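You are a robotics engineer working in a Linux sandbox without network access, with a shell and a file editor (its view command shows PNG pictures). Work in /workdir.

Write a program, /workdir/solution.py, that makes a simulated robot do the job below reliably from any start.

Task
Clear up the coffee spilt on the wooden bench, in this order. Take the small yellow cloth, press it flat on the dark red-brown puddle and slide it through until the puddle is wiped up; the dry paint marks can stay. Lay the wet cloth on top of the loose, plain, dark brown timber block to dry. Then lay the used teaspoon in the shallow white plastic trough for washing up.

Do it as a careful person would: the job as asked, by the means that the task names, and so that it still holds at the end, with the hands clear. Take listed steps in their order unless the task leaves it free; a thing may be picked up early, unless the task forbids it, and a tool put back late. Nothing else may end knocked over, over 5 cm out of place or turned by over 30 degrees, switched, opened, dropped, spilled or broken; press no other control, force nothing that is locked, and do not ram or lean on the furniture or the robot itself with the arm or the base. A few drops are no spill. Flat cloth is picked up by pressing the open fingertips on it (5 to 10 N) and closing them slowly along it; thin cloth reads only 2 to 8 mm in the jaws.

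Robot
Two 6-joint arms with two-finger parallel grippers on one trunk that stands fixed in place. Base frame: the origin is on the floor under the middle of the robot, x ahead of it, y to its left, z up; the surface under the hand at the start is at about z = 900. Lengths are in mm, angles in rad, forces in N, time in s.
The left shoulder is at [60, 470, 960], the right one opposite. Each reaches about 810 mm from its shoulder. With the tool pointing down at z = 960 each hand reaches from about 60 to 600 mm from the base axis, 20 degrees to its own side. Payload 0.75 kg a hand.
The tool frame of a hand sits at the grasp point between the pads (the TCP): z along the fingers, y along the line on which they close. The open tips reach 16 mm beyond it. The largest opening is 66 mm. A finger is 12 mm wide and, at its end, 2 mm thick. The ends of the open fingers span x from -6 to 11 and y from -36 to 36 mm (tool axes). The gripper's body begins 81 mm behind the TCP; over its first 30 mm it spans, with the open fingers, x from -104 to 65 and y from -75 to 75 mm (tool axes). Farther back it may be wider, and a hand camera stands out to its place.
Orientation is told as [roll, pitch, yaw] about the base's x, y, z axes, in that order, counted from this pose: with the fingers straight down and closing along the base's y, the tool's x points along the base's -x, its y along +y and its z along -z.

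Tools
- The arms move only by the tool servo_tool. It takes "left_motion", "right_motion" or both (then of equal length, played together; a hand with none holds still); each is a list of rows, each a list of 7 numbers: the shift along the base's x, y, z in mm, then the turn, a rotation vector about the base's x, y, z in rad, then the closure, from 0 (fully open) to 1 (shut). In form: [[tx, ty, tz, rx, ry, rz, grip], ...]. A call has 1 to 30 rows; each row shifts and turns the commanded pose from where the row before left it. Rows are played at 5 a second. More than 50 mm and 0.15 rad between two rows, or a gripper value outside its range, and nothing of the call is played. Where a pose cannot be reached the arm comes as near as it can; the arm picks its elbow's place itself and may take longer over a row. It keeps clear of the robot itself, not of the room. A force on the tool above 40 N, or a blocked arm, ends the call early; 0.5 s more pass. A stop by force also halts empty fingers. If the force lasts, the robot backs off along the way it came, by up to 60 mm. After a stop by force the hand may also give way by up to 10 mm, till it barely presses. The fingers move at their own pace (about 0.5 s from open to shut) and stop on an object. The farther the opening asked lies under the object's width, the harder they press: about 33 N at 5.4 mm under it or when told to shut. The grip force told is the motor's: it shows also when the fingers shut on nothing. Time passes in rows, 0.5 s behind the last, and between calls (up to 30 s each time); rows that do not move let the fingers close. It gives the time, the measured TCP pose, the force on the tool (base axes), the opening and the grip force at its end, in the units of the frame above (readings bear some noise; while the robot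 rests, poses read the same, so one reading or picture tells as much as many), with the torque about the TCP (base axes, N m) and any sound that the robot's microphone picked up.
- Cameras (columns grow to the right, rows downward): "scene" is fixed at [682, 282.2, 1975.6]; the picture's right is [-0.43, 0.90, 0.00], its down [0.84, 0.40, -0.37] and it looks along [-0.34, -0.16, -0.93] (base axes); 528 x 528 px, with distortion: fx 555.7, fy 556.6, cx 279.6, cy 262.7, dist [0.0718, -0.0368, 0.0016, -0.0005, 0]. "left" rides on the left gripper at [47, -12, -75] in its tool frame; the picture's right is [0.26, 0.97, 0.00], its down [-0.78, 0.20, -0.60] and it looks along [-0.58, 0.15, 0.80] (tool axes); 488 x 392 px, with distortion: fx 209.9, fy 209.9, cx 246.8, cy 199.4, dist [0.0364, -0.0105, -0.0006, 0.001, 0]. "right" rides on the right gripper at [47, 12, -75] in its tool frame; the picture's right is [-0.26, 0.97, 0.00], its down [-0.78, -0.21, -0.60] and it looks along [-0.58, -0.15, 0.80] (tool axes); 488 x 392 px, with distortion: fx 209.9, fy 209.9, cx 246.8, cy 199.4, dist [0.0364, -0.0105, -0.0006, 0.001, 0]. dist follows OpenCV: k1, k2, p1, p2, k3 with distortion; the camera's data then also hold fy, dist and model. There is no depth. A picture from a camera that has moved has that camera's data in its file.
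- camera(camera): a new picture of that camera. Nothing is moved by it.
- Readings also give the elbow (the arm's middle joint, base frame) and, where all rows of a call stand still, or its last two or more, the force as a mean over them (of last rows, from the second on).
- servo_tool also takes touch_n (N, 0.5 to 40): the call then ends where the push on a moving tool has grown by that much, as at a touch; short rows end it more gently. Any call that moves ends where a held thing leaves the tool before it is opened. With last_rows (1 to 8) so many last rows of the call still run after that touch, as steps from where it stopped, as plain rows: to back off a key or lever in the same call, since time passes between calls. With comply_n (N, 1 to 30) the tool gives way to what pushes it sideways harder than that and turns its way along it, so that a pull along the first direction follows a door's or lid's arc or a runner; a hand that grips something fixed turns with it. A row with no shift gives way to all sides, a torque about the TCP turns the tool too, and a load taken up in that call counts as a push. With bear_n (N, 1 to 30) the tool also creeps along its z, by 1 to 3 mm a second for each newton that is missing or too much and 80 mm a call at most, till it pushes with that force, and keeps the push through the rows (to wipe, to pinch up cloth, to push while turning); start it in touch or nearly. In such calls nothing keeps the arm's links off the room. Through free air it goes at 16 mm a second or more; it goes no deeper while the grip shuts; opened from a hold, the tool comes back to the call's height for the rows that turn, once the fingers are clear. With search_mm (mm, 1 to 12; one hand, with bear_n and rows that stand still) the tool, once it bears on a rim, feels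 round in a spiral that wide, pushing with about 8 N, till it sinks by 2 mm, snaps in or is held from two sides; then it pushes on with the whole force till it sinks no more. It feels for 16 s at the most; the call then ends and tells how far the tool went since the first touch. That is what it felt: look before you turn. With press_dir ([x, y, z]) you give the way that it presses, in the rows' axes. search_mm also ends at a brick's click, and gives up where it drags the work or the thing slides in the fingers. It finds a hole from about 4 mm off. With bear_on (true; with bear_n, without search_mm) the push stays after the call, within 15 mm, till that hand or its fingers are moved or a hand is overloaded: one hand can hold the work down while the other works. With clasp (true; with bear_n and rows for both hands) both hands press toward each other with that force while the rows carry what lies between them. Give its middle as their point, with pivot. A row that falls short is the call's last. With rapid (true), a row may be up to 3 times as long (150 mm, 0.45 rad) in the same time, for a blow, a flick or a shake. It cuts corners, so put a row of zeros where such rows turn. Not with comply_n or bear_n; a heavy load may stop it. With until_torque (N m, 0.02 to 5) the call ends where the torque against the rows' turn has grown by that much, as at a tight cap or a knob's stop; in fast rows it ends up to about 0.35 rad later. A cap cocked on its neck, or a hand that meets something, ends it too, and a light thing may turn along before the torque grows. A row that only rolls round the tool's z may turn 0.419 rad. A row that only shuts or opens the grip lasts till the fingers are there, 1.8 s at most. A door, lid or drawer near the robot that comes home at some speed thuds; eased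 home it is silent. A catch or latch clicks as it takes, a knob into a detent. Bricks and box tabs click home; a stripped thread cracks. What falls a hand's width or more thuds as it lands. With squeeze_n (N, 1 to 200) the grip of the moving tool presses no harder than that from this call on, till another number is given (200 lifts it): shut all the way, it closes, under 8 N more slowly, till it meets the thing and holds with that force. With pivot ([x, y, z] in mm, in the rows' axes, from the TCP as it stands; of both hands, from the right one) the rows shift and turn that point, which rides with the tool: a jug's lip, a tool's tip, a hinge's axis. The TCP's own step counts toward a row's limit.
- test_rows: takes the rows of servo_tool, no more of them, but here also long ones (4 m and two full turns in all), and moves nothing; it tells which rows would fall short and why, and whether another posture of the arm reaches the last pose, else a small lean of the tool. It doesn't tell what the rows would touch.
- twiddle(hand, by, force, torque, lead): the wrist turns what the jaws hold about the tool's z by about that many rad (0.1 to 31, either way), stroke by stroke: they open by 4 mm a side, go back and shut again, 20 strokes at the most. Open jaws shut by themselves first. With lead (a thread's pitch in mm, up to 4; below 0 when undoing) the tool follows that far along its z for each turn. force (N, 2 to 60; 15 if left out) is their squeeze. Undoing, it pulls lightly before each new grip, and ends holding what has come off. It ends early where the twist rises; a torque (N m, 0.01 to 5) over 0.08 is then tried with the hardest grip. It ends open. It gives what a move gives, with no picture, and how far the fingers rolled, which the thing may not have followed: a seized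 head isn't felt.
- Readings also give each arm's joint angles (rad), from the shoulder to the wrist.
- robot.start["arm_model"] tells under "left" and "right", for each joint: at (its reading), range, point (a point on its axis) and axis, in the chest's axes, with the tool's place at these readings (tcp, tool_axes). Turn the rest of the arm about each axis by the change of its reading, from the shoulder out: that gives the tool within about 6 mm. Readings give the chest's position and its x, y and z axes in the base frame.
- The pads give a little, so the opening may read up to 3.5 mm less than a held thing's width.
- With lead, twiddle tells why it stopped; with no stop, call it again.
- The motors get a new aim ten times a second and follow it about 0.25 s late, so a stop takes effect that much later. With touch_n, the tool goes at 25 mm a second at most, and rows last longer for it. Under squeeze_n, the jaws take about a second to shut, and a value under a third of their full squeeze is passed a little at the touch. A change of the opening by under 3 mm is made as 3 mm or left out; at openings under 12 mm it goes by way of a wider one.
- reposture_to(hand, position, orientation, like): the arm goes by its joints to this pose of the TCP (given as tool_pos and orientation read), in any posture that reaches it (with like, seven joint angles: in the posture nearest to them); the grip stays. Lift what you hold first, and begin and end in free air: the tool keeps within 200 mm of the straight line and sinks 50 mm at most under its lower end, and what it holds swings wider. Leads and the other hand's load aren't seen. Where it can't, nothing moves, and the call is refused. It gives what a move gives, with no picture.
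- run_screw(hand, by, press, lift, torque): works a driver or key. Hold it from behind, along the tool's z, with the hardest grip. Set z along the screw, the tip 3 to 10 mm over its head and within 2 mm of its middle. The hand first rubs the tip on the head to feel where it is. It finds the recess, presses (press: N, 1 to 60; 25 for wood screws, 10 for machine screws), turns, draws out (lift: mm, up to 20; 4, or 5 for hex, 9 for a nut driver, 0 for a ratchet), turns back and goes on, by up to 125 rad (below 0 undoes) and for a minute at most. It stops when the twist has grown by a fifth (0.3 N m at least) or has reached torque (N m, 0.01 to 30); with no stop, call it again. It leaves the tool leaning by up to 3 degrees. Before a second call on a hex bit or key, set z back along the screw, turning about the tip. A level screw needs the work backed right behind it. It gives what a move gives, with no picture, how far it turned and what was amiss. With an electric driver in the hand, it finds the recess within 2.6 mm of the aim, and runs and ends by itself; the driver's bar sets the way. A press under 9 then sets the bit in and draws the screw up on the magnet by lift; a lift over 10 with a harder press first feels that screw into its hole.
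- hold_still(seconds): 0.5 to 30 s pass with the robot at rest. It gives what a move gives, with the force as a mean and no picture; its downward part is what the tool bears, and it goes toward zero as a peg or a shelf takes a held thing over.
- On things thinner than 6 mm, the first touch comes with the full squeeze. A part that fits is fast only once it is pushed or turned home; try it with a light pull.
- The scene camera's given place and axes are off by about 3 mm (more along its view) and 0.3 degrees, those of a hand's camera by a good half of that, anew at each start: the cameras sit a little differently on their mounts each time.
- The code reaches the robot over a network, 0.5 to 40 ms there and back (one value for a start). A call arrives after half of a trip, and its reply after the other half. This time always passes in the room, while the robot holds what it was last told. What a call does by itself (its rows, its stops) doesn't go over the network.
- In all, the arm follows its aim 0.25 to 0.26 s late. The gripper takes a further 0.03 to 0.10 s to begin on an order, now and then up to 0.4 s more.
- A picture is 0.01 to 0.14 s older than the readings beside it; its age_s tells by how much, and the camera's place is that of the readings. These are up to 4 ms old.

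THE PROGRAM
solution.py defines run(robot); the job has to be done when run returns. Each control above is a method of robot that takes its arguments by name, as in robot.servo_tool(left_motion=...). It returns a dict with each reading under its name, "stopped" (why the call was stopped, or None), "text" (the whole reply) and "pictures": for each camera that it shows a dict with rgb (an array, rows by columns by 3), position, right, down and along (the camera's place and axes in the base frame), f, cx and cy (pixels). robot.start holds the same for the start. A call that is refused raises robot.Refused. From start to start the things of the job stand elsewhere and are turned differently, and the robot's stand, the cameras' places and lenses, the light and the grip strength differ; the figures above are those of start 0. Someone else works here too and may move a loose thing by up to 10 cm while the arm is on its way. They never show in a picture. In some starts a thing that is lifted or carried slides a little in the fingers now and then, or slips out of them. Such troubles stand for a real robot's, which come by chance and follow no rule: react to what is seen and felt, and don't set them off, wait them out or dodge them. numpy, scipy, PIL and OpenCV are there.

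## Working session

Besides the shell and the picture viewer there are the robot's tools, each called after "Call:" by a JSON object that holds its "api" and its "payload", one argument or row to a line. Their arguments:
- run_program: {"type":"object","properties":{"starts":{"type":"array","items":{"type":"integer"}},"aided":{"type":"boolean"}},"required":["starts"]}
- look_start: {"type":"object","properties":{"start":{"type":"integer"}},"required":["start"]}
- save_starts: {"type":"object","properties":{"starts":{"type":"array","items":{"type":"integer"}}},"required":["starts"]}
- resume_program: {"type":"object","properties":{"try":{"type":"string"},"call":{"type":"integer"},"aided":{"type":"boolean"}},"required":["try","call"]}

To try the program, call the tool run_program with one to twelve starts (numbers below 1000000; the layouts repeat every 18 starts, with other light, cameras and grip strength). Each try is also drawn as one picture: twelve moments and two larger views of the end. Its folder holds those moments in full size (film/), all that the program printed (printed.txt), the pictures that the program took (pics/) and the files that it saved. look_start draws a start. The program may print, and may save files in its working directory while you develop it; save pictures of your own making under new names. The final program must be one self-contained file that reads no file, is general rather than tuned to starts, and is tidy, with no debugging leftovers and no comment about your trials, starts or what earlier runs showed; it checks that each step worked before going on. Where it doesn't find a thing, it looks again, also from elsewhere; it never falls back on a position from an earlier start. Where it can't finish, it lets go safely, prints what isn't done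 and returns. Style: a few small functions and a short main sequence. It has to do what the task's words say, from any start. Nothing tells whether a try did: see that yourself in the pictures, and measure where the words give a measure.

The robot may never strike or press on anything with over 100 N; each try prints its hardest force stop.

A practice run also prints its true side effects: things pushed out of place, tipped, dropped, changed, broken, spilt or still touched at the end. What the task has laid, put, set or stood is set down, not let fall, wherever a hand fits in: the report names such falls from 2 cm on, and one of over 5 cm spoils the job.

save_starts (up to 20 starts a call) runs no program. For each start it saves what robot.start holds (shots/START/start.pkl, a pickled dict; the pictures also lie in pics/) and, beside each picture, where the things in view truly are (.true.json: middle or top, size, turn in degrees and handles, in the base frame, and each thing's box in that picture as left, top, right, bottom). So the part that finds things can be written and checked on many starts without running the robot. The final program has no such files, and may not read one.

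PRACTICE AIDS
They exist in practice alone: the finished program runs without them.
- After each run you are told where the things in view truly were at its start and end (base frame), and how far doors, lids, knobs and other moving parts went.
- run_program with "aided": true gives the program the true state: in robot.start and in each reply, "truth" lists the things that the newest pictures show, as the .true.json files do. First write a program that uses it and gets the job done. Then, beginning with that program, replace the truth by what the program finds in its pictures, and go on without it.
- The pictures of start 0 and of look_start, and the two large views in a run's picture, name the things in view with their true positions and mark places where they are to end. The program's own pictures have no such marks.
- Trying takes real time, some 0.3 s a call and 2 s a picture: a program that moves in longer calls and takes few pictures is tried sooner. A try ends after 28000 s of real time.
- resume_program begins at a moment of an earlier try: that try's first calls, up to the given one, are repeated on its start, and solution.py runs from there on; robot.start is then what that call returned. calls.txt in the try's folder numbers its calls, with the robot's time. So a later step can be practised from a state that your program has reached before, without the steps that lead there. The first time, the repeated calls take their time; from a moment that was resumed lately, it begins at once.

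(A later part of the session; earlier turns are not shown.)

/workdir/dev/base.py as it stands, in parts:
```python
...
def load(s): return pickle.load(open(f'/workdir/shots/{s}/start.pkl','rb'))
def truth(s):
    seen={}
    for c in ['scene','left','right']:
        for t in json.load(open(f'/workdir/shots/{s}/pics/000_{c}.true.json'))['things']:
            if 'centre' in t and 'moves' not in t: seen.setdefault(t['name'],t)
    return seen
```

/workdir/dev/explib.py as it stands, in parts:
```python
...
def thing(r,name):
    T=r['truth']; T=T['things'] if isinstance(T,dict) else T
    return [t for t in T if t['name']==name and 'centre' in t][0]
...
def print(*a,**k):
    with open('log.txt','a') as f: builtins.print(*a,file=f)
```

View /workdir/dev/o.png

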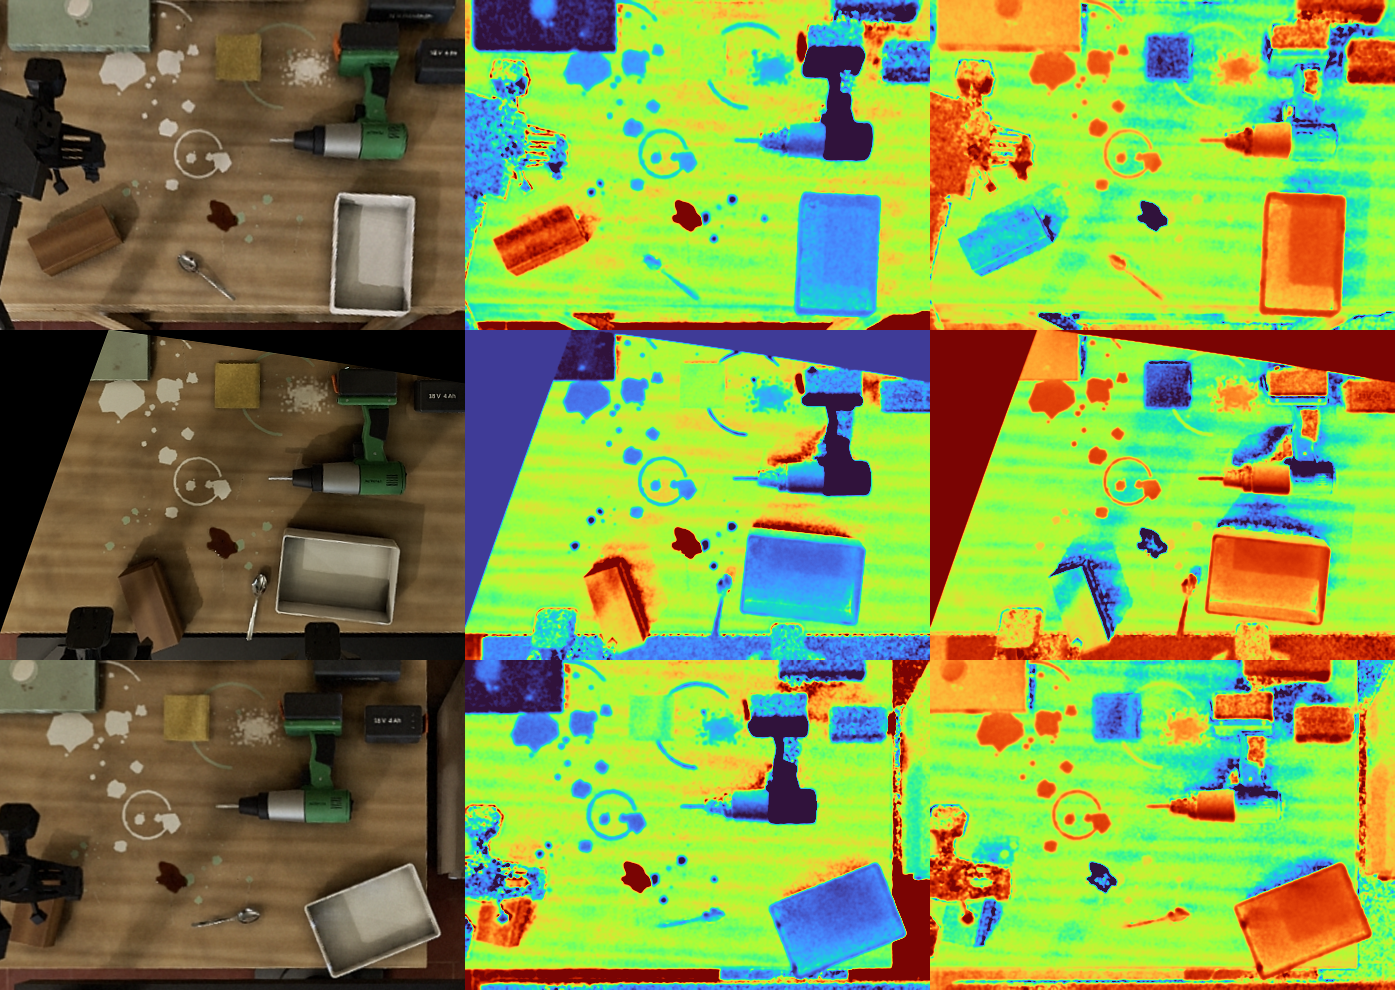

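```bash
cd /workdir/dev; cat > p_head.py <<'EOF'
"""Wipe up the coffee with the cloth, lay the cloth on the block, lay the spoon in the trough.

Lengths are in mm and angles in rad, in the robot's base frame.
"""
from collections import namedtuple

import cv2
import numpy as np
from scipy.spatial.transform import Rotation

BENCH_Z = 900.0
CLOTH_SIDE = 90.0
BLOCK_SIZE = (160.0, 70.0, 45.0)
TROUGH_SIZE = (225.0, 150.0, 50.0)
SPOON_SIZE = (140.0, 29.0, 14.0)
UP = np.array([0.0, 0.0, 1.0])

Thing = namedtuple("Thing", "xy yaw outline")


def heading(yaw):
    return np.array([np.cos(yaw), np.sin(yaw)])


def bearing(vector):
    return np.arctan2(vector[1], vector[0])


def wrap(angle, period=2 * np.pi):
    return (angle + period / 2) % period - period / 2


def distance(a, b):
    return np.linalg.norm(np.subtract(a, b), axis=-1)


def own_axes(thing, xy):
    """Where xy lies along and across a thing, from its middle."""
    return (xy - thing.xy) @ np.array([heading(thing.yaw), heading(thing.yaw + np.pi / 2)]).T


EOF
cat > p_see.py <<'EOF'
# ---------------------------------------------------------------- seeing

PIXEL = 2.0
GRID = np.mgrid[120:900:PIXEL, -500:720:PIXEL].transpose(1, 2, 0)


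def project(picture, points):
    """Pixels at which a camera sees the points; -1 for those far outside its view."""
    axes = np.array([picture["right"], picture["down"], picture["along"]])
    local = (points - np.asarray(picture["position"])) @ axes.T
    x, y = (local[..., i] / np.maximum(local[..., 2], 1.0) for i in (0, 1))
    k1, k2, p1, p2, k3 = picture.get("dist", np.zeros(5))
    r2 = x * x + y * y
    gain = 1 + r2 * (k1 + r2 * (k2 + r2 * k3))
    u = (x * gain + 2 * p1 * x * y + p2 * (r2 + 2 * x * x)) * picture["f"] + picture["cx"]
    v = (y * gain + 2 * p2 * x * y + p1 * (r2 + 2 * y * y)) * picture.get("fy", picture["f"]) + picture["cy"]
    return np.where((r2 < 2.5)[..., None], np.stack([u, v], -1), -1).astype(np.float32)


def ramp(values, none, full):
    return np.clip((values - none) / (full - none), 0, 1).astype(np.float32)


def disc(diameter):
    size = int(diameter / PIXEL) | 1
    return cv2.getStructuringElement(cv2.MORPH_ELLIPSE, (size, size))


def blobs(mask):
    """The connected patches of a mask as arrays of base x, y, the largest first."""
    count, labels, stats, _ = cv2.connectedComponentsWithStats(mask.astype(np.uint8))
    order = sorted(range(1, count), key=lambda i: -stats[i, cv2.CC_STAT_AREA])
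    return [GRID[labels == i] for i in order[:12]]


def area(points):
    return len(points) * PIXEL ** 2


class View:
    """A picture laid flat on a level plane over the bench.

    Colours are told against the bench's own wood, which takes out light and colour cast:
    light (brighter), rich (more saturated) and red (hue towards red, away from yellow).
    """

    def __init__(self, picture, height=0.0):
        pixels = project(picture, np.dstack([GRID, np.full(GRID.shape[:2], BENCH_Z + height)]))
        smooth = cv2.GaussianBlur(picture["rgb"].astype(np.float32), (0, 0), 0.6)
        flat = cv2.remap(smooth, pixels, None, cv2.INTER_LINEAR, borderValue=(-1, -1, -1))
        rows, columns = smooth.shape[:2]
        self.seen = ((pixels >= 0) & (pixels <= (columns - 1, rows - 1))).all(-1)
        r, g, b = np.log(np.maximum(flat, 0) + 4).transpose(2, 0, 1)
        colour = np.dstack([g, 0.47 * (r - g) + 0.88 * (g - b), 0.88 * (r - g) - 0.47 * (g - b)])
        woody = self.seen & (g > 3.7) & (abs(colour[..., 1] - 0.5) < 0.25) & (abs(colour[..., 2]) < 0.12)
        if woody.any():
            colour -= np.median(colour[woody], axis=0)
        self.light, self.rich, self.red = colour.transpose(2, 0, 1)
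        self.wood = self.seen & (self.light > -0.9) & (abs(self.red) < 0.07) & (abs(self.rich - 0.1) < 0.22)
        self.bench = np.zeros_like(self.wood)
        for patch in blobs(cv2.morphologyEx(self.wood.astype(np.uint8), cv2.MORPH_OPEN, disc(14)))[:1]:
            hull = cv2.convexHull(((patch - GRID[0, 0]) / PIXEL)[:, ::-1].astype(np.int32))
            self.bench = cv2.fillConvexPoly(self.bench.astype(np.uint8), hull, 1) > 0


def box_shape(size):
    return lambda along, across: (abs(along) <= size[0] / 2) & (abs(across) <= size[1] / 2)


def spoon_shape(along, across):
    bowl = np.hypot((along - 47) / 23, across / 14) <= 1
    return bowl | ((abs(along + 20) <= 50) & (abs(across) <= 3.5))


def match(likeness, shape, allowed, least, turn=np.pi):
    """The pose at which a shape best covers a likeness map while a rim round it stays clear."""
    offsets = np.mgrid[-150:151:PIXEL, -150:151:PIXEL].transpose(1, 2, 0)
    best, best_score = None, least
    for yaw in np.arange(0, turn, np.radians(4)):
        inside = shape(offsets @ heading(yaw), offsets @ heading(yaw + np.pi / 2))
        rim = (cv2.dilate(inside.astype(np.uint8), disc(26)) > 0) & ~inside
        kernel = inside / inside.sum() - rim / rim.sum()
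        score = cv2.filter2D(likeness, -1, kernel, borderType=cv2.BORDER_CONSTANT) * allowed
        cell = np.unravel_index(score.argmax(), score.shape)
        if score[cell] > best_score:
            best, best_score = Thing(GRID[cell], yaw, GRID[cell] + offsets[inside]), score[cell]
    DEBUG['score'] = best_score
    return best


def see_block(picture):
    view = View(picture, BLOCK_SIZE[2] / 2)
    brown = ramp(view.red, 0.02, 0.06) * ramp(view.red, 0.3, 0.2) * ramp(view.rich, -0.25, -0.15)
    return match(brown * view.seen, box_shape(BLOCK_SIZE), view.bench, 0.4)


def see_trough(picture):
    view = View(picture, TROUGH_SIZE[2] * 0.7)
    white = ramp(view.rich, -0.08, -0.18) * ramp(view.light, -1.0, -0.7) * ramp(view.red, -0.16, -0.11)
    return match(white * view.seen, box_shape(TROUGH_SIZE), view.seen, 0.5)


def see_spoon(picture):
    view = View(picture, SPOON_SIZE[2] / 2)
    grey = ramp(view.rich, 0.0, -0.25) * ramp(view.red, -0.2, -0.12)
    grey[~view.seen] = 1
    slim = cv2.morphologyEx(grey, cv2.MORPH_TOPHAT, disc(40))
    return match(slim, spoon_shape, view.bench, 0.1, 2 * np.pi)


def see_cloth(picture, height=0.0):
    view = View(picture, height + 4)
    yellow = view.seen & (view.rich > 0.12) & (view.red < -0.07) & (view.light > -0.5)
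    for patch in blobs(cv2.morphologyEx(yellow.astype(np.uint8), cv2.MORPH_OPEN, disc(10)))[:1]:
        if area(patch) > 1500:
            xy, _, angle = cv2.minAreaRect(patch.astype(np.float32))
            return Thing(np.array(xy), np.radians(angle), patch)


def see_puddle(picture):
    view = View(picture)
    coffee = view.bench & (view.red > 0.18) & (view.rich > 0.2) & (view.light < -0.7)
    for patch in blobs(coffee):
        xy = patch.mean(0)
        gap = distance(GRID, xy) - distance(patch, xy).max()
        if area(patch) > 300 and view.wood[(gap > 4) & (gap < 16)].mean() > 0.6:
            return Thing(xy, 0.0, patch)


EOF
cat > tsee.py <<'EOF'
import sys,time
from base import load,truth
DEBUG={}
exec(open('p_head.py').read()+open('p_see.py').read())
np.set_printoptions(precision=2,suppress=True,linewidth=200)
res={}
for s in range(78):
    p=load(s)['pictures']['scene']; t=truth(s)
    for k in range(s%18,78,18):
        for n,v in truth(k).items(): t.setdefault(n,v)
    t['puddle']={'centre':[400,t['tack cloth']['centre'][1]+26],'yaw':0}
    for n,f,per in [('dark timber offcut',see_block,180),('paste trough',see_trough,180),('teaspoon',see_spoon,360),('tack cloth',see_cloth,90),('puddle',see_puddle,360)]:
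        if len(sys.argv)>1 and sys.argv[1] not in n: continue
        t0=time.time(); r=f(p); dt=time.time()-t0
        if r is None: print(s,n,'NONE'); continue
        if n not in t: continue
        e=r.xy-t[n]['centre'][:2]; a=wrap(np.degrees(r.yaw)-t[n].get('yaw',0),per); sc=DEBUG.pop('score',None) or area(r.outline)
        res.setdefault(n,[]).append([np.hypot(*e),abs(a),sc,dt])
        if np.hypot(*e)>14 or abs(a)>8: print(s,n,e,round(a),round(float(sc),2))
for n,v in res.items(): print(n,*np.percentile(v,[0,10,50,90,100],axis=0).T)
EOF
python3 tsee.py
```

```text
0 dark timber offcut [-14.   6.] 1 0.65
0 paste trough [-10. -17.] 1 0.58
1 dark timber offcut [23. -2.] -5 0.48
3 dark timber offcut [17. -6.] -7 0.58
4 dark timber offcut [ 7. 14.] 0 0.67
5 paste trough [ -3. -19.] -2 0.59
6 paste trough [ 26. -22.] 24 0.56
6 teaspoon [313. 207.] 154 0.56
7 dark timber offcut [-6. 16.] -1 0.75
7 teaspoon [173. 255.] 35 0.57
8 dark timber offcut [-9. 15.] 1 0.68
9 paste trough [ 124. -289.] 3 0.74
10 paste trough [-16.  -7.] -4 0.59
11 paste trough [  2. -29.] -1 0.58
11 teaspoon [286.  95.] -25 0.57
12 dark timber offcut [-14.  -9.] 5 0.74
12 paste trough [ 435. -294.] 25 0.69
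12 teaspoon [ 345. -259.] -171 0.56
13 dark timber offcut [18.  8.] -3 0.62
13 paste trough [ 170. -277.] 68 0.72
13 teaspoon [219.   2.] -11 0.55
14 paste trough [ -7. -14.] -1 0.52
15 dark timber offcut [-14.   3.] 0 0.61
15 paste trough [ 7. 17.] 8 0.58
16 paste trough [38. 14.] 88 0.59
18 paste trough [ 18. -55.] 89 0.61
19 dark timber offcut [ 491. -666.] 75 0.57
19 paste trough [ -76. -296.] 73 0.6
19 teaspoon [-14.   8.] -2 0.6
19 tack cloth [-18.   0.] 0 7920.0
19 puddle [-12.06   9.  ] 0 1616.0
20 dark timber offcut [ 2. 19.] 0 0.57
20 paste trough [11. -2.] 10 0.53
21 paste trough [ 203. -318.] 72 0.59
21 teaspoon [ 308. -300.] -115 0.55
22 paste trough [36.  2.] 86 0.57
23 paste trough [ -9. -13.] -2 0.57
24 paste trough [20. -2.] 8 0.64
24 teaspoon [ 353. -167.] 70 0.56
25 paste trough [ -8. -17.] -1 0.59
26 teaspoon [305. 125.] 95 0.57
26 puddle [ -16.61 -535.31] 0 5312.0
27 paste trough [16. -3.] 3 0.75
28 teaspoon [301. 108.] 109 0.57
29 paste trough [ -2. -49.] -89 0.55
29 teaspoon [282. 103.] -25 0.58
30 dark timber offcut [-4. 15.] -3 0.58
30 teaspoon [291. 125.] -103 0.55
30 puddle [-15.98 142.69] 0 1764.0
31 dark timber offcut [-24.  24.] -7 0.4
33 paste trough [ -3. -49.] -88 0.54
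33 teaspoon [314.  76.] 12 0.56
34 paste trough [42. 10.] 88 0.54
35 dark timber offcut [-14.  13.] -1 0.75
36 paste trough [ 30. -27.] 89 0.53
37 dark timber offcut [17. -8.] -5 0.52
37 teaspoon [282. 122.] -22 0.55
38 paste trough [ 161. -384.] -2 0.54
39 dark timber offcut [11. -8.] -19 0.51
40 paste trough [ 44. -24.] 86 0.6
41 dark timber offcut [-15.  11.] -1 0.68
41 paste trough [-21.  -3.] 2 0.54
42 paste trough [42.  2.] 88 0.58
42 teaspoon [321. 211.] 154 0.58
44 teaspoon [303. 129.] 95 0.56
45 paste trough [16. -9.] 11 0.52
47 teaspoon [284. 101.] -25 0.57
48 dark timber offcut [-12.  11.] -23 0.49
48 paste trough [ 117. -294.] 25 0.75
48 teaspoon [247. -59.] 81 0.6
49 paste trough [ 174. -277.] 68 0.75
49 teaspoon [ 283. -212.] 81 0.55
50 paste trough [-17.  -8.] -1 0.62
50 teaspoon [298. 194.] 80 0.57
51 paste trough [21. -3.] -1 0.63
51 teaspoon [308.  76.] 12 0.56
52 dark timber offcut [-15.  -1.] 0 0.65
52 paste trough [36. 10.] 88 0.52
54 dark timber offcut [-14.   6.] 1 0.69
54 paste trough [ 16. -51.] 89 0.54
54 puddle [  59.29 -541.35] 0 2264.0
56 dark timber offcut [ 2. 19.] 0 0.61
56 paste trough [ 7. -4.] 10 0.53
57 dark timber offcut [ 11. -20.] 1 0.72
57 paste trough [11. -2.] -12 0.53
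57 teaspoon [ 314. -304.] -99 0.54
58 paste trough [26. -4.] -2 0.62
61 teaspoon [175. 251.] 35 0.58
62 puddle [  20.02 -544.03] 0 6916.0
63 paste trough [16. -1.] -1 0.68
63 teaspoon [298. 185.] 67 0.51
64 dark timber offcut [-10.  13.] -2 0.58
64 paste trough [-16.  -3.] 0 0.57
65 teaspoon [276.  99.] -25 0.58
66 paste trough [  59. -294.] 25 0.7
66 teaspoon [281. 123.] -103 0.57
67 paste trough [ 468. -277.] 68 0.71
68 paste trough [29. 28.] -89 0.55
70 dark timber offcut [-11.  23.] 0 0.55
71 teaspoon [311. 164.] 171 0.55
73 dark timber offcut [19.  0.] -1 0.55
73 paste trough [22. -2.] 9 0.54
74 paste trough [ 21. -10.] 2 0.58
76 dark timber offcut [-15.  10.] 0 0.71
76 paste trough [16. -4.] -2 0.61
77 dark timber offcut [-21.   9.] -1 0.74
77 paste trough [-53. -45.] -90 0.51
77 teaspoon [-14.  -1.] 1 0.73
dark timber offcut [  2.24   5.58  12.08  19.1  827.43] [ 0.  0.  1.  5. 75.] [0.4  0.55 0.66 0.74 0.79] [0.32 0.35 0.4  0.42 0.47]
paste trough [  2.     5.1   17.91 311.82 543.83] [ 0.  0.  2. 88. 90.] [0.51 0.53 0.6  0.7  0.75] [0.32 0.34 0.39 0.42 0.5 ]
teaspoon [  1.     2.24   7.25 352.19 437.05] [  0.    0.    2.  100.2 171. ] [0.51 0.55 0.6  0.67 0.73] [0.64 0.7  0.78 0.83 1.2 ]
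tack cloth [ 0.    2.24  5.39  9.93 18.  ] [0.   0.   0.   1.55 1.91] [7736.  8166.4 8484.  8688.8 8836. ] [0.03 0.03 0.04 0.05 0.05]
puddle [  0.45   2.28   5.94  11.7  544.59] [0. 0. 0. 0. 0.] [ 756.  1042.  1558.  1839.2 6916. ] [0.03 0.04 0.04 0.05 0.06]
```

```bash
cd /workdir/dev; cat > vb.py <<'EOF'
import sys
from base import load,truth,ortho
DEBUG={}
exec(open('p_head.py').read()+open('p_see.py').read())
rows=[]
name=sys.argv[1]; H=float(sys.argv[2]); half=int(sys.argv[3]); zoom=int(sys.argv[4])
for s in map(int,sys.argv[5:]):
    p=load(s)['pictures']['scene']; t=truth(s)[name]; v=View(p,H)
    c=np.round((np.array(t['centre'][:2])-GRID[0,0])/2).astype(int)
    sl=(slice(c[0]-half,c[0]+half),slice(c[1]-half,c[1]+half))
    px=project(p,np.dstack([GRID,np.full(GRID.shape[:2],900+H)])); im=cv2.remap(p['rgb'],px,None,cv2.INTER_CUBIC)[:,:,::-1]
    g=lambda x,k: cv2.applyColorMap(np.clip(128+x*k,0,255).astype(np.uint8),cv2.COLORMAP_TURBO)
    col=[]
    for a in [im,g(v.red,800),g(v.rich,300),g(v.light,128)]:
        a=cv2.resize(np.ascontiguousarray(a[sl]),None,fx=zoom,fy=zoom,interpolation=cv2.INTER_LINEAR)
        b=cv2.boxPoints(((half*zoom+zoom/2,half*zoom+zoom/2),(t['size'][1]/2*zoom,t['size'][0]/2*zoom),-t['yaw']))
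        if not col: cv2.polylines(a,[b.astype(np.int32)],True,(255,255,255),1)
        col.append(a)
    rows.append(np.vstack(col))
cv2.imwrite('o.png',np.hstack(rows))
EOF
python3 vb.py 'dark timber offcut' 45 60 1 0 4 7 8 12 15 20 35 41 57 77; cp o.png o1.png; python3 vb.py teaspoon 7 45 2 6 7 11 12 13 21 42 ; python3 -c "
import cv2,numpy as np
a=cv2.imread('o1.png');b=cv2.imread('o.png');b=np.pad(b,((0,0),(0,a.shape[1]-b.shape[1]),(0,0)));cv2.imwrite('o.png',np.vstack([a,b]))"
```

```text
(no output)
```

View /workdir/dev/o.png

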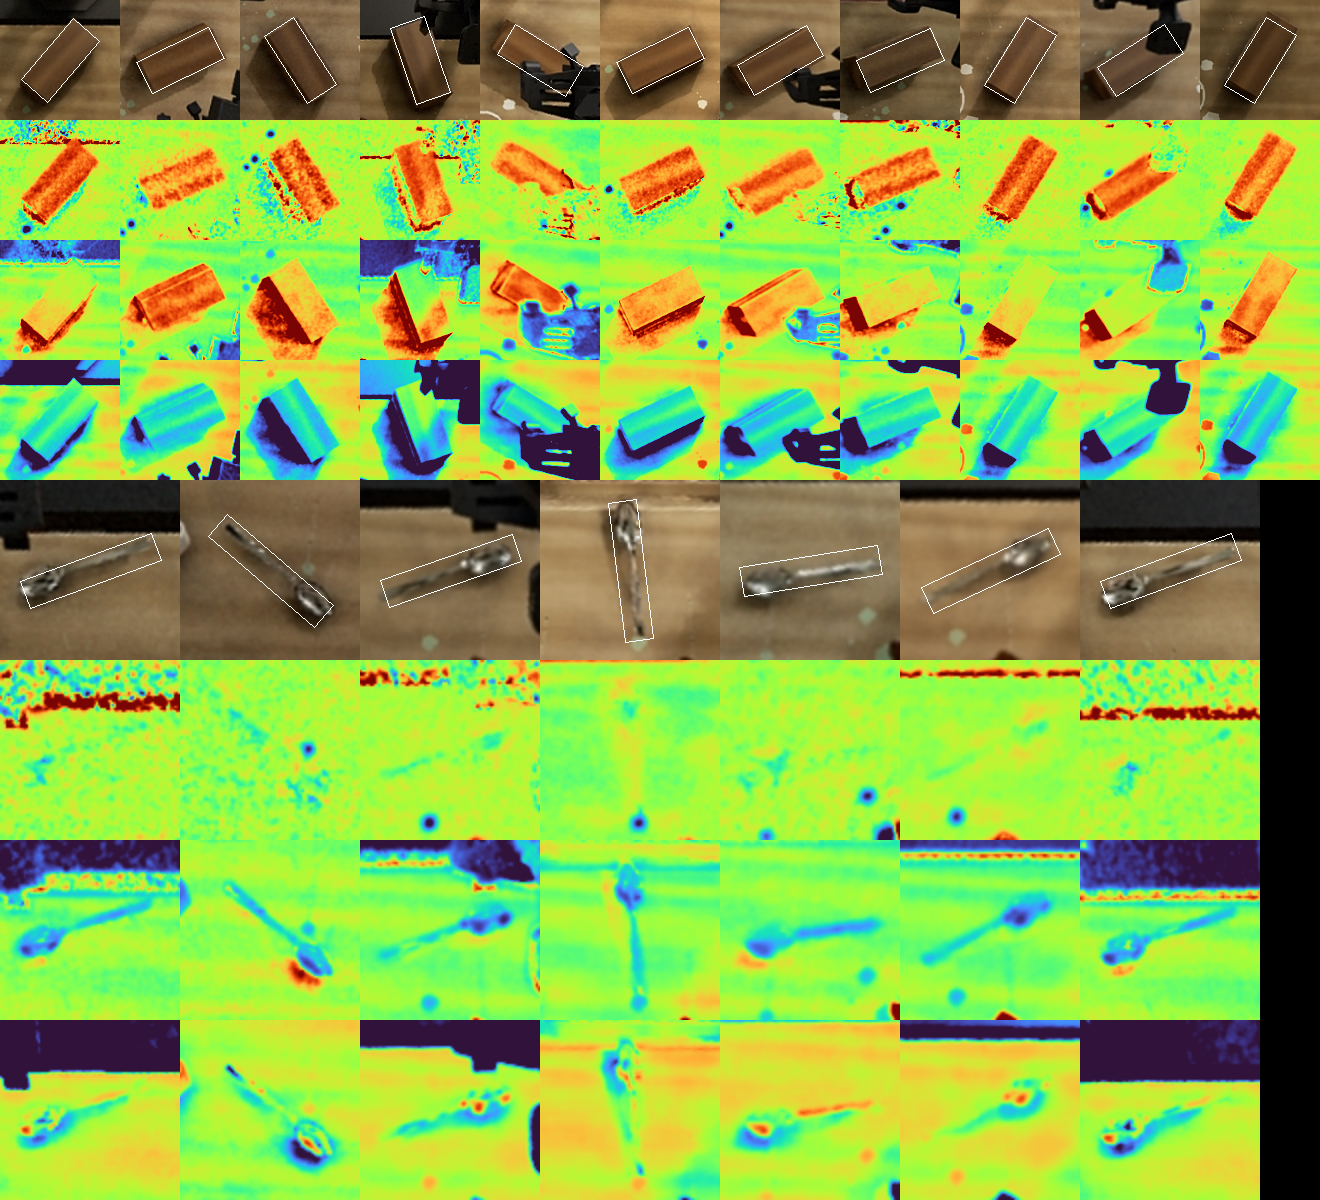

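```bash
cd /workdir/dev; python3 - <<'EOF'
s=open('p_see.py').read()
i=s.index('def box_shape'); j=s.index('def see_cloth')
s=s[:i]+'''def box_shape(size):
    return lambda along, across: (abs(along) <= size[0] / 2) & (abs(across) <= size[1] / 2)


def bowl_shape(along, across):
    return np.hypot((along - 47) / 23, across / 14) <= 1


def handle_shape(along, across):
    return (abs(along + 24) <= 44) & (abs(across) <= 3.5)


def match(parts, allowed, least, turn=np.pi):
    """The pose at which each part's shape best covers its likeness map while a rim round it stays clear."""
    offsets = np.mgrid[-150:151:PIXEL, -150:151:PIXEL].transpose(1, 2, 0)
    best, best_score = None, least
    for yaw in np.arange(0, turn, np.radians(4)):
        shapes = [shape(offsets @ heading(yaw), offsets @ heading(yaw + np.pi / 2)) for _, shape in parts]
        whole = np.any(shapes, axis=0)
        score = allowed.astype(np.float32)
        for (likeness, _), inside in zip(parts, shapes):
            rim = (cv2.dilate(inside.astype(np.uint8), disc(22)) > 0) & ~whole
            kernel = inside / inside.sum() - rim / rim.sum()
            contrast = cv2.filter2D(likeness, -1, kernel, borderType=cv2.BORDER_CONSTANT)
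            score *= np.maximum(contrast, 0) ** (1 / len(parts))
        cell = np.unravel_index(score.argmax(), score.shape)
        if score[cell] > best_score:
            best, best_score = Thing(GRID[cell], yaw, GRID[cell] + offsets[whole]), score[cell]
    DEBUG['score'] = best_score
    return best


def see_box(picture, size, colour):
    """A box's footprint has its colour at the level of its top, and that or shade at the level of its foot."""
    top, foot = View(picture, size[2]), View(picture)
    likeness = colour(top) * np.maximum(colour(foot), ramp(foot.light, -0.5, -0.8)) * top.seen
    return match([(likeness, box_shape(size))], top.bench, 0.4)


def see_block(picture):
    return see_box(picture, BLOCK_SIZE, lambda view: ramp(view.red, 0.02, 0.06) * ramp(view.red, 0.3, 0.2)
                   * ramp(view.rich, -0.25, -0.15) * ramp(view.light, -1.3, -0.9))


def see_trough(picture):
    return see_box(picture, TROUGH_SIZE, lambda view: ramp(view.rich, -0.05, -0.15)
                   * ramp(view.light, -1.1, -0.8) * ramp(view.red, -0.16, -0.11))


def see_spoon(picture):
    """The spoon is slim and grey; unlike a paint mark, its bowl mirrors light and dark."""
    view = View(picture, SPOON_SIZE[2] / 2)
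    grey = np.where(view.seen, ramp(view.rich, 0.05, -0.25) * ramp(view.red, -0.2, -0.12), 1)
    slim = cv2.morphologyEx(grey, cv2.MORPH_TOPHAT, disc(40))
    dark = cv2.morphologyEx(view.light, cv2.MORPH_BLACKHAT, disc(30))
    mirror = slim * ramp(cv2.dilate(dark, disc(14)), 0.25, 0.5)
    return match([(slim, handle_shape), (mirror, bowl_shape)], view.bench, 0.1, 2 * np.pi)


'''+s[j:]
open('p_see.py','w').write(s)
EOF
python3 tsee.py | awk '{printf "%s | ", $0} END {print ""}' | sed 's/dark timber offcut/B/g; s/paste trough/T/g; s/teaspoon/S/g; s/  */ /g'
```

```text
0 T [24. 5.] -11 0.51 | 1 T NONE | 2 T NONE | 5 T NONE | 8 T [ 2. 49.] -88 0.48 | 9 T NONE | 10 T [-20. 5.] 0 0.74 | 12 B [-18. -19.] 5 0.64 | 13 T [18. 1.] -16 0.53 | 13 S [219. 6.] -7 0.38 | 14 T NONE | 15 T NONE | 16 T NONE | 18 T [ 34. -33.] 89 0.57 | 19 B [-15. 4.] -1 0.55 | 19 T [-16. 4.] 1 0.68 | 19 tack cloth [-18. 0.] 0 7920.0 | 19 puddle [-12.06 9. ] 0 1616.0 | 20 T [51. 26.] -90 0.46 | 21 T [-11. -10.] 0 0.66 | 23 T NONE | 26 puddle [ -16.61 -535.31] 0 5312.0 | 27 T NONE | 29 T [ 28. -41.] -89 0.54 | 30 S [259. -43.] 85 0.4 | 30 puddle [-15.98 142.69] 0 1764.0 | 31 B NONE | 32 T NONE | 34 T NONE | 36 T [12. -5.] -15 0.54 | 37 T [32. 38.] 89 0.49 | 38 T NONE | 40 T [14. -4.] -2 0.61 | 41 T NONE | 44 T [-2. 45.] 0 0.47 | 45 T NONE | 47 T [14. -7.] 7 0.64 | 48 S [247. -53.] 85 0.42 | 49 T [20. 1.] 0 0.52 | 49 S [ 479. -284.] 173 0.39 | 50 T NONE | 52 T NONE | 54 T [ 60. -15.] 89 0.44 | 54 puddle [ 59.29 -541.35] 0 2264.0 | 56 T NONE | 58 T NONE | 59 T NONE | 62 puddle [ 20.02 -544.03] 0 6916.0 | 63 T [-60. 747.] -17 0.43 | 63 S [-8. 3.] -173 0.35 | 67 S [213. -6.] -11 0.33 | 68 T NONE | 69 T NONE | 70 T NONE | 72 T [20. 17.] -3 0.53 | 73 T [46. 30.] 81 0.46 | 74 T NONE | 76 T NONE | 77 T NONE |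 77 S [-14. -1.] 1 0.66 | B [ 1.41 2.83 6. 10.33 26.17] [0. 0. 1. 3. 7.] [0.49 0.62 0.8 0.86 0.91] [0.36 0.37 0.4 0.43 0.46] | T [ 1. 4.3 10.44 49.65 749.41] [ 0. 0. 1. 88.2 90. ] [0.43 0.48 0.63 0.73 0.78] [0.37 0.37 0.41 0.44 0.47] | S [ 1. 2.65 6.32 11.22 556.86] [ 0. 0. 1. 3. 173.] [0.32 0.38 0.46 0.56 0.66] [1.26 1.29 1.38 1.49 1.55] | tack cloth [ 0. 2.24 5.39 9.93 18. ] [0. 0. 0. 1.55 1.91] [7736. 8166.4 8484. 8688.8 8836. ] [0.03 0.03 0.03 0.04 0.04] | puddle [ 0.45 2.28 5.94 11.7 544.59] [0. 0. 0. 0. 0.] [ 756. 1042. 1558. 1839.2 6916. ] [0.03 0.03 0.04 0.04 0.05] | 
```

```bash
cd /workdir/dev; cat > vd.py <<'EOF'
import sys
from base import load,truth,ortho
DEBUG={}
exec(open('p_head.py').read()+open('p_see.py').read())
rows=[]
for s in map(int,sys.argv[1:]):
    p=load(s)['pictures']['scene']; v=View(p,7)
    px=project(p,np.dstack([GRID,np.full(GRID.shape[:2],907)])); im=cv2.remap(p['rgb'],px,None,cv2.INTER_CUBIC)[:,:,::-1].copy()
    cs,_=cv2.findContours(v.bench.astype(np.uint8),cv2.RETR_LIST,cv2.CHAIN_APPROX_SIMPLE); cv2.drawContours(im,cs,-1,(255,0,255),1)
    for f,col in [(see_spoon,(255,255,0)),(see_puddle,(0,0,255))]:
        r=f(p)
        if r: cv2.circle(im,tuple(((r.xy-GRID[0,0])/2).astype(int)[::-1]),20,col,1)
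    g=lambda x,k: cv2.applyColorMap(np.clip(128+x*k,0,255).astype(np.uint8),cv2.COLORMAP_TURBO)
    rows.append(np.hstack([a[:350,:480] for a in [im,g(v.red,800),g(v.rich,300)]]))
cv2.imwrite('o.png',np.vstack(rows))
EOF
python3 vd.py 13 30 26
```

```text
(no output)
```

View /workdir/dev/o.png

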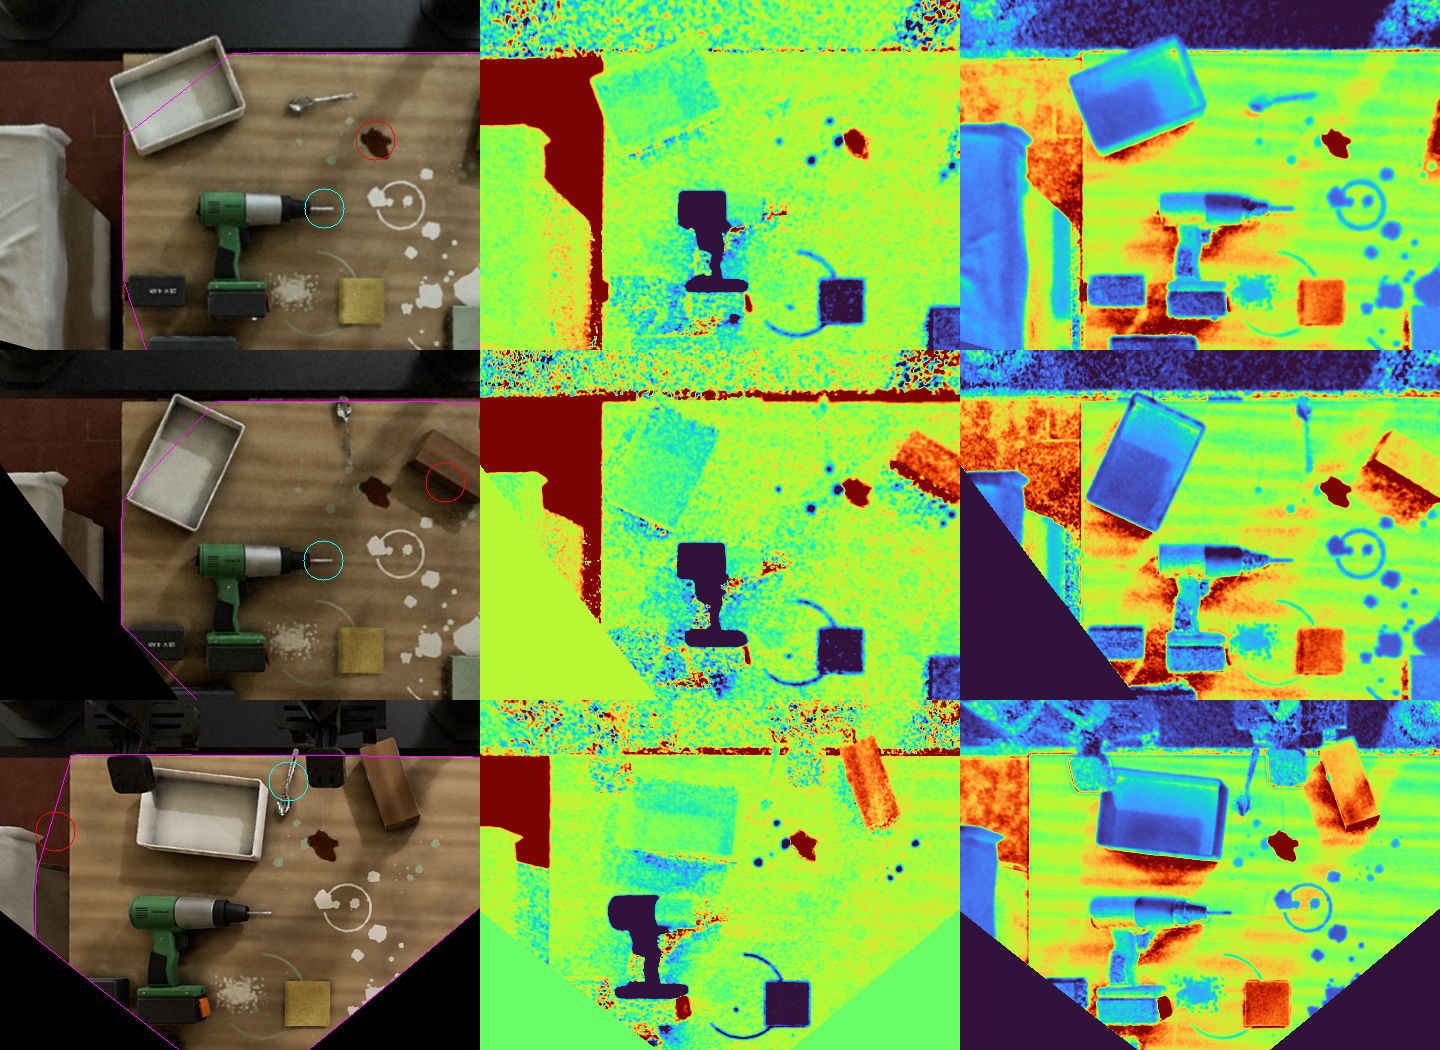

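```bash
cd /workdir/dev; python3 - <<'EOF'
s=open('p_see.py').read()
s=s.replace('''        self.bench = np.zeros_like(self.wood)
        for patch in blobs(cv2.morphologyEx(self.wood.astype(np.uint8), cv2.MORPH_OPEN, disc(14)))[:1]:
            hull = cv2.convexHull(((patch - GRID[0, 0]) / PIXEL)[:, ::-1].astype(np.int32))
            self.bench = cv2.fillConvexPoly(self.bench.astype(np.uint8), hull, 1) > 0
''','''        self.bench = np.zeros_like(self.wood)
        for patch in blobs(opened(self.wood & (self.light > -0.5) & (self.rich > -0.08), 14))[:1]:
            self.bench = ((GRID >= patch.min(0)) & (GRID <= patch.max(0))).all(-1)
''')
s=s.replace('''def blobs(mask):''','''def opened(mask, diameter):
    return cv2.morphologyEx(mask.astype(np.uint8), cv2.MORPH_OPEN, disc(diameter)) > 0


def grown(mask, by):
    return cv2.dilate(mask.astype(np.uint8), disc(2 * by)) > 0


def blobs(mask):''')
s=s.replace('''    """The connected patches of a mask as arrays of base x, y, the largest first."""''','''    """The connected patches of a mask, the largest first."""''')
s=s.replace("return [GRID[labels == i] for i in order[:12]]","return [labels == i for i in order[:12]]")
s=s.replace('''def area(points):
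    return len(points) * PIXEL ** 2''','''def area(mask):
    return mask.sum() * PIXEL ** 2''')
s=s.replace("((GRID >= patch.min(0)) & (GRID <= patch.max(0)))","((GRID >= GRID[patch].min(0)) & (GRID <= GRID[patch].max(0)))")
s=s.replace("rim = (cv2.dilate(inside.astype(np.uint8), disc(22)) > 0) & ~whole","rim = grown(inside, 11) & ~whole")
s=s.replace('''lambda view: ramp(view.rich, -0.05, -0.15)
                   * ramp(view.light, -1.1, -0.8)''','''lambda view: ramp(view.rich + 2 * view.red, -0.06, -0.16)
                   * ramp(view.light, -1.1, -0.8)''')
s=s.replace('''    grey = np.where(view.seen, ramp(view.rich, 0.05, -0.25) * ramp(view.red, -0.2, -0.12), 1)
''','''    grey = ramp(view.rich, 0.05, -0.25) * ramp(view.red, -0.2, -0.12) * ramp(view.light, -1.1, -0.7)
''')
i=s.index('def see_cloth')
s=s[:i]+'''def see_cloth(picture, height=0.0):
    view = View(picture, height + 4)
    yellow = view.bench & (view.rich > 0.12) & (view.red < -0.07) & (view.light > -0.5)
    for patch in blobs(opened(yellow, 10))[:1]:
        if area(patch) > 1500:
            xy, _, angle = cv2.minAreaRect(GRID[patch].astype(np.float32))
            return Thing(np.array(xy), np.radians(angle), GRID[patch])


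def see_puddle(picture):
    view = View(picture)
    coffee = view.bench & (view.red > 0.18) & (view.rich > 0.2) & (view.light < -0.7)
    for patch in blobs(coffee):
        if area(patch) > 300 and view.wood[grown(patch, 20) & ~grown(patch, 8)].mean() > 0.7:
            return Thing(GRID[patch].mean(0), 0.0, GRID[patch])


'''
open('p_see.py','w').write(s)
EOF
sed -i 's/or area(r.outline)/or 4*len(r.outline)/' tsee.py
cat > ts.sh <<'EOF'
python3 tsee.py $1 | awk '{printf "%s | ", $0} END {print ""}' | sed 's/dark timber offcut/B/g; s/paste trough/T/g; s/teaspoon/S/g; s/  */ /g'
EOF
sh ts.sh
```

```text
5 T NONE | 9 T NONE | 10 T [-20. 5.] 0 0.73 | 11 S [ 514. -319.] 159 0.37 | 12 B [-18. -19.] 5 0.64 | 12 T [-59. 28.] 1 0.47 | 14 T NONE | 15 T NONE | 16 T [38. 30.] -88 0.54 | 18 T [ 14. -51.] 89 0.56 | 19 B [-15. 4.] -1 0.55 | 19 T [-14. 16.] -7 0.54 | 19 tack cloth [-18. 0.] 0 7920.0 | 19 puddle [-12.06 9. ] 0 1616.0 | 21 S [ 234. -132.] 145 0.32 | 23 T NONE | 27 T NONE | 30 S [ 523. -285.] 81 0.39 | 31 B NONE | 32 T NONE | 33 T NONE | 34 T [32. 4.] 4 0.51 | 37 T [22. 8.] 1 0.57 | 39 S [ 514. -322.] 153 0.48 | 40 T [52. 32.] -90 0.51 | 41 T NONE | 45 T NONE | 47 S [ 518. -315.] 159 0.38 | 48 T [ 1. 30.] 1 0.44 | 48 S [ -59. -287.] 61 0.34 | 50 T NONE | 52 T [24. -4.] 0 0.61 | 53 S [ 545. -254.] -9 0.44 | 55 T [-4. 18.] 9 0.5 | 58 T [ 6. 10.] -10 0.5 | 59 T NONE | 60 T [14. 26.] 32 0.45 | 63 T [-62. 749.] -17 0.46 | 68 T NONE | 69 T [ 9. 59.] 0 0.45 | 70 T [22. 22.] -12 0.56 | 73 T [16. 0.] 1 0.71 | 76 T [16. 12.] -14 0.48 | 77 T NONE | 77 S [-14. -1.] 1 0.65 | B [ 1.41 2.83 6. 10.33 26.17] [0. 0. 1. 3. 7.] [0.49 0.62 0.8 0.86 0.91] [0.33 0.35 0.37 0.4 0.44] | T [ 1. 4.07 9.64 33.87 751.56] [ 0. 0. 1. 12.2 90. ] [0.44 0.5 0.65 0.73 0.8 ] [0.33 0.35 0.37 0.4 0.45] | S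 [ 1.41 2.95 6.36 13.07 606.53] [ 0. 0. 1. 5. 159.] [0.32 0.37 0.48 0.58 0.65] [1.18 1.2 1.29 1.37 1.53] | tack cloth [ 0. 2.24 5.39 9.93 18. ] [0. 0. 0. 1.55 1.91] [7736. 8166.4 8484. 8688.8 8836. ] [0.03 0.03 0.03 0.04 0.04] | puddle [ 0.45 2.27 5.79 10.4 15.05] [0. 0. 0. 0. 0.] [ 756. 1042. 1540. 1792.8 2008. ] [0.03 0.03 0.03 0.04 0.04] | 
```

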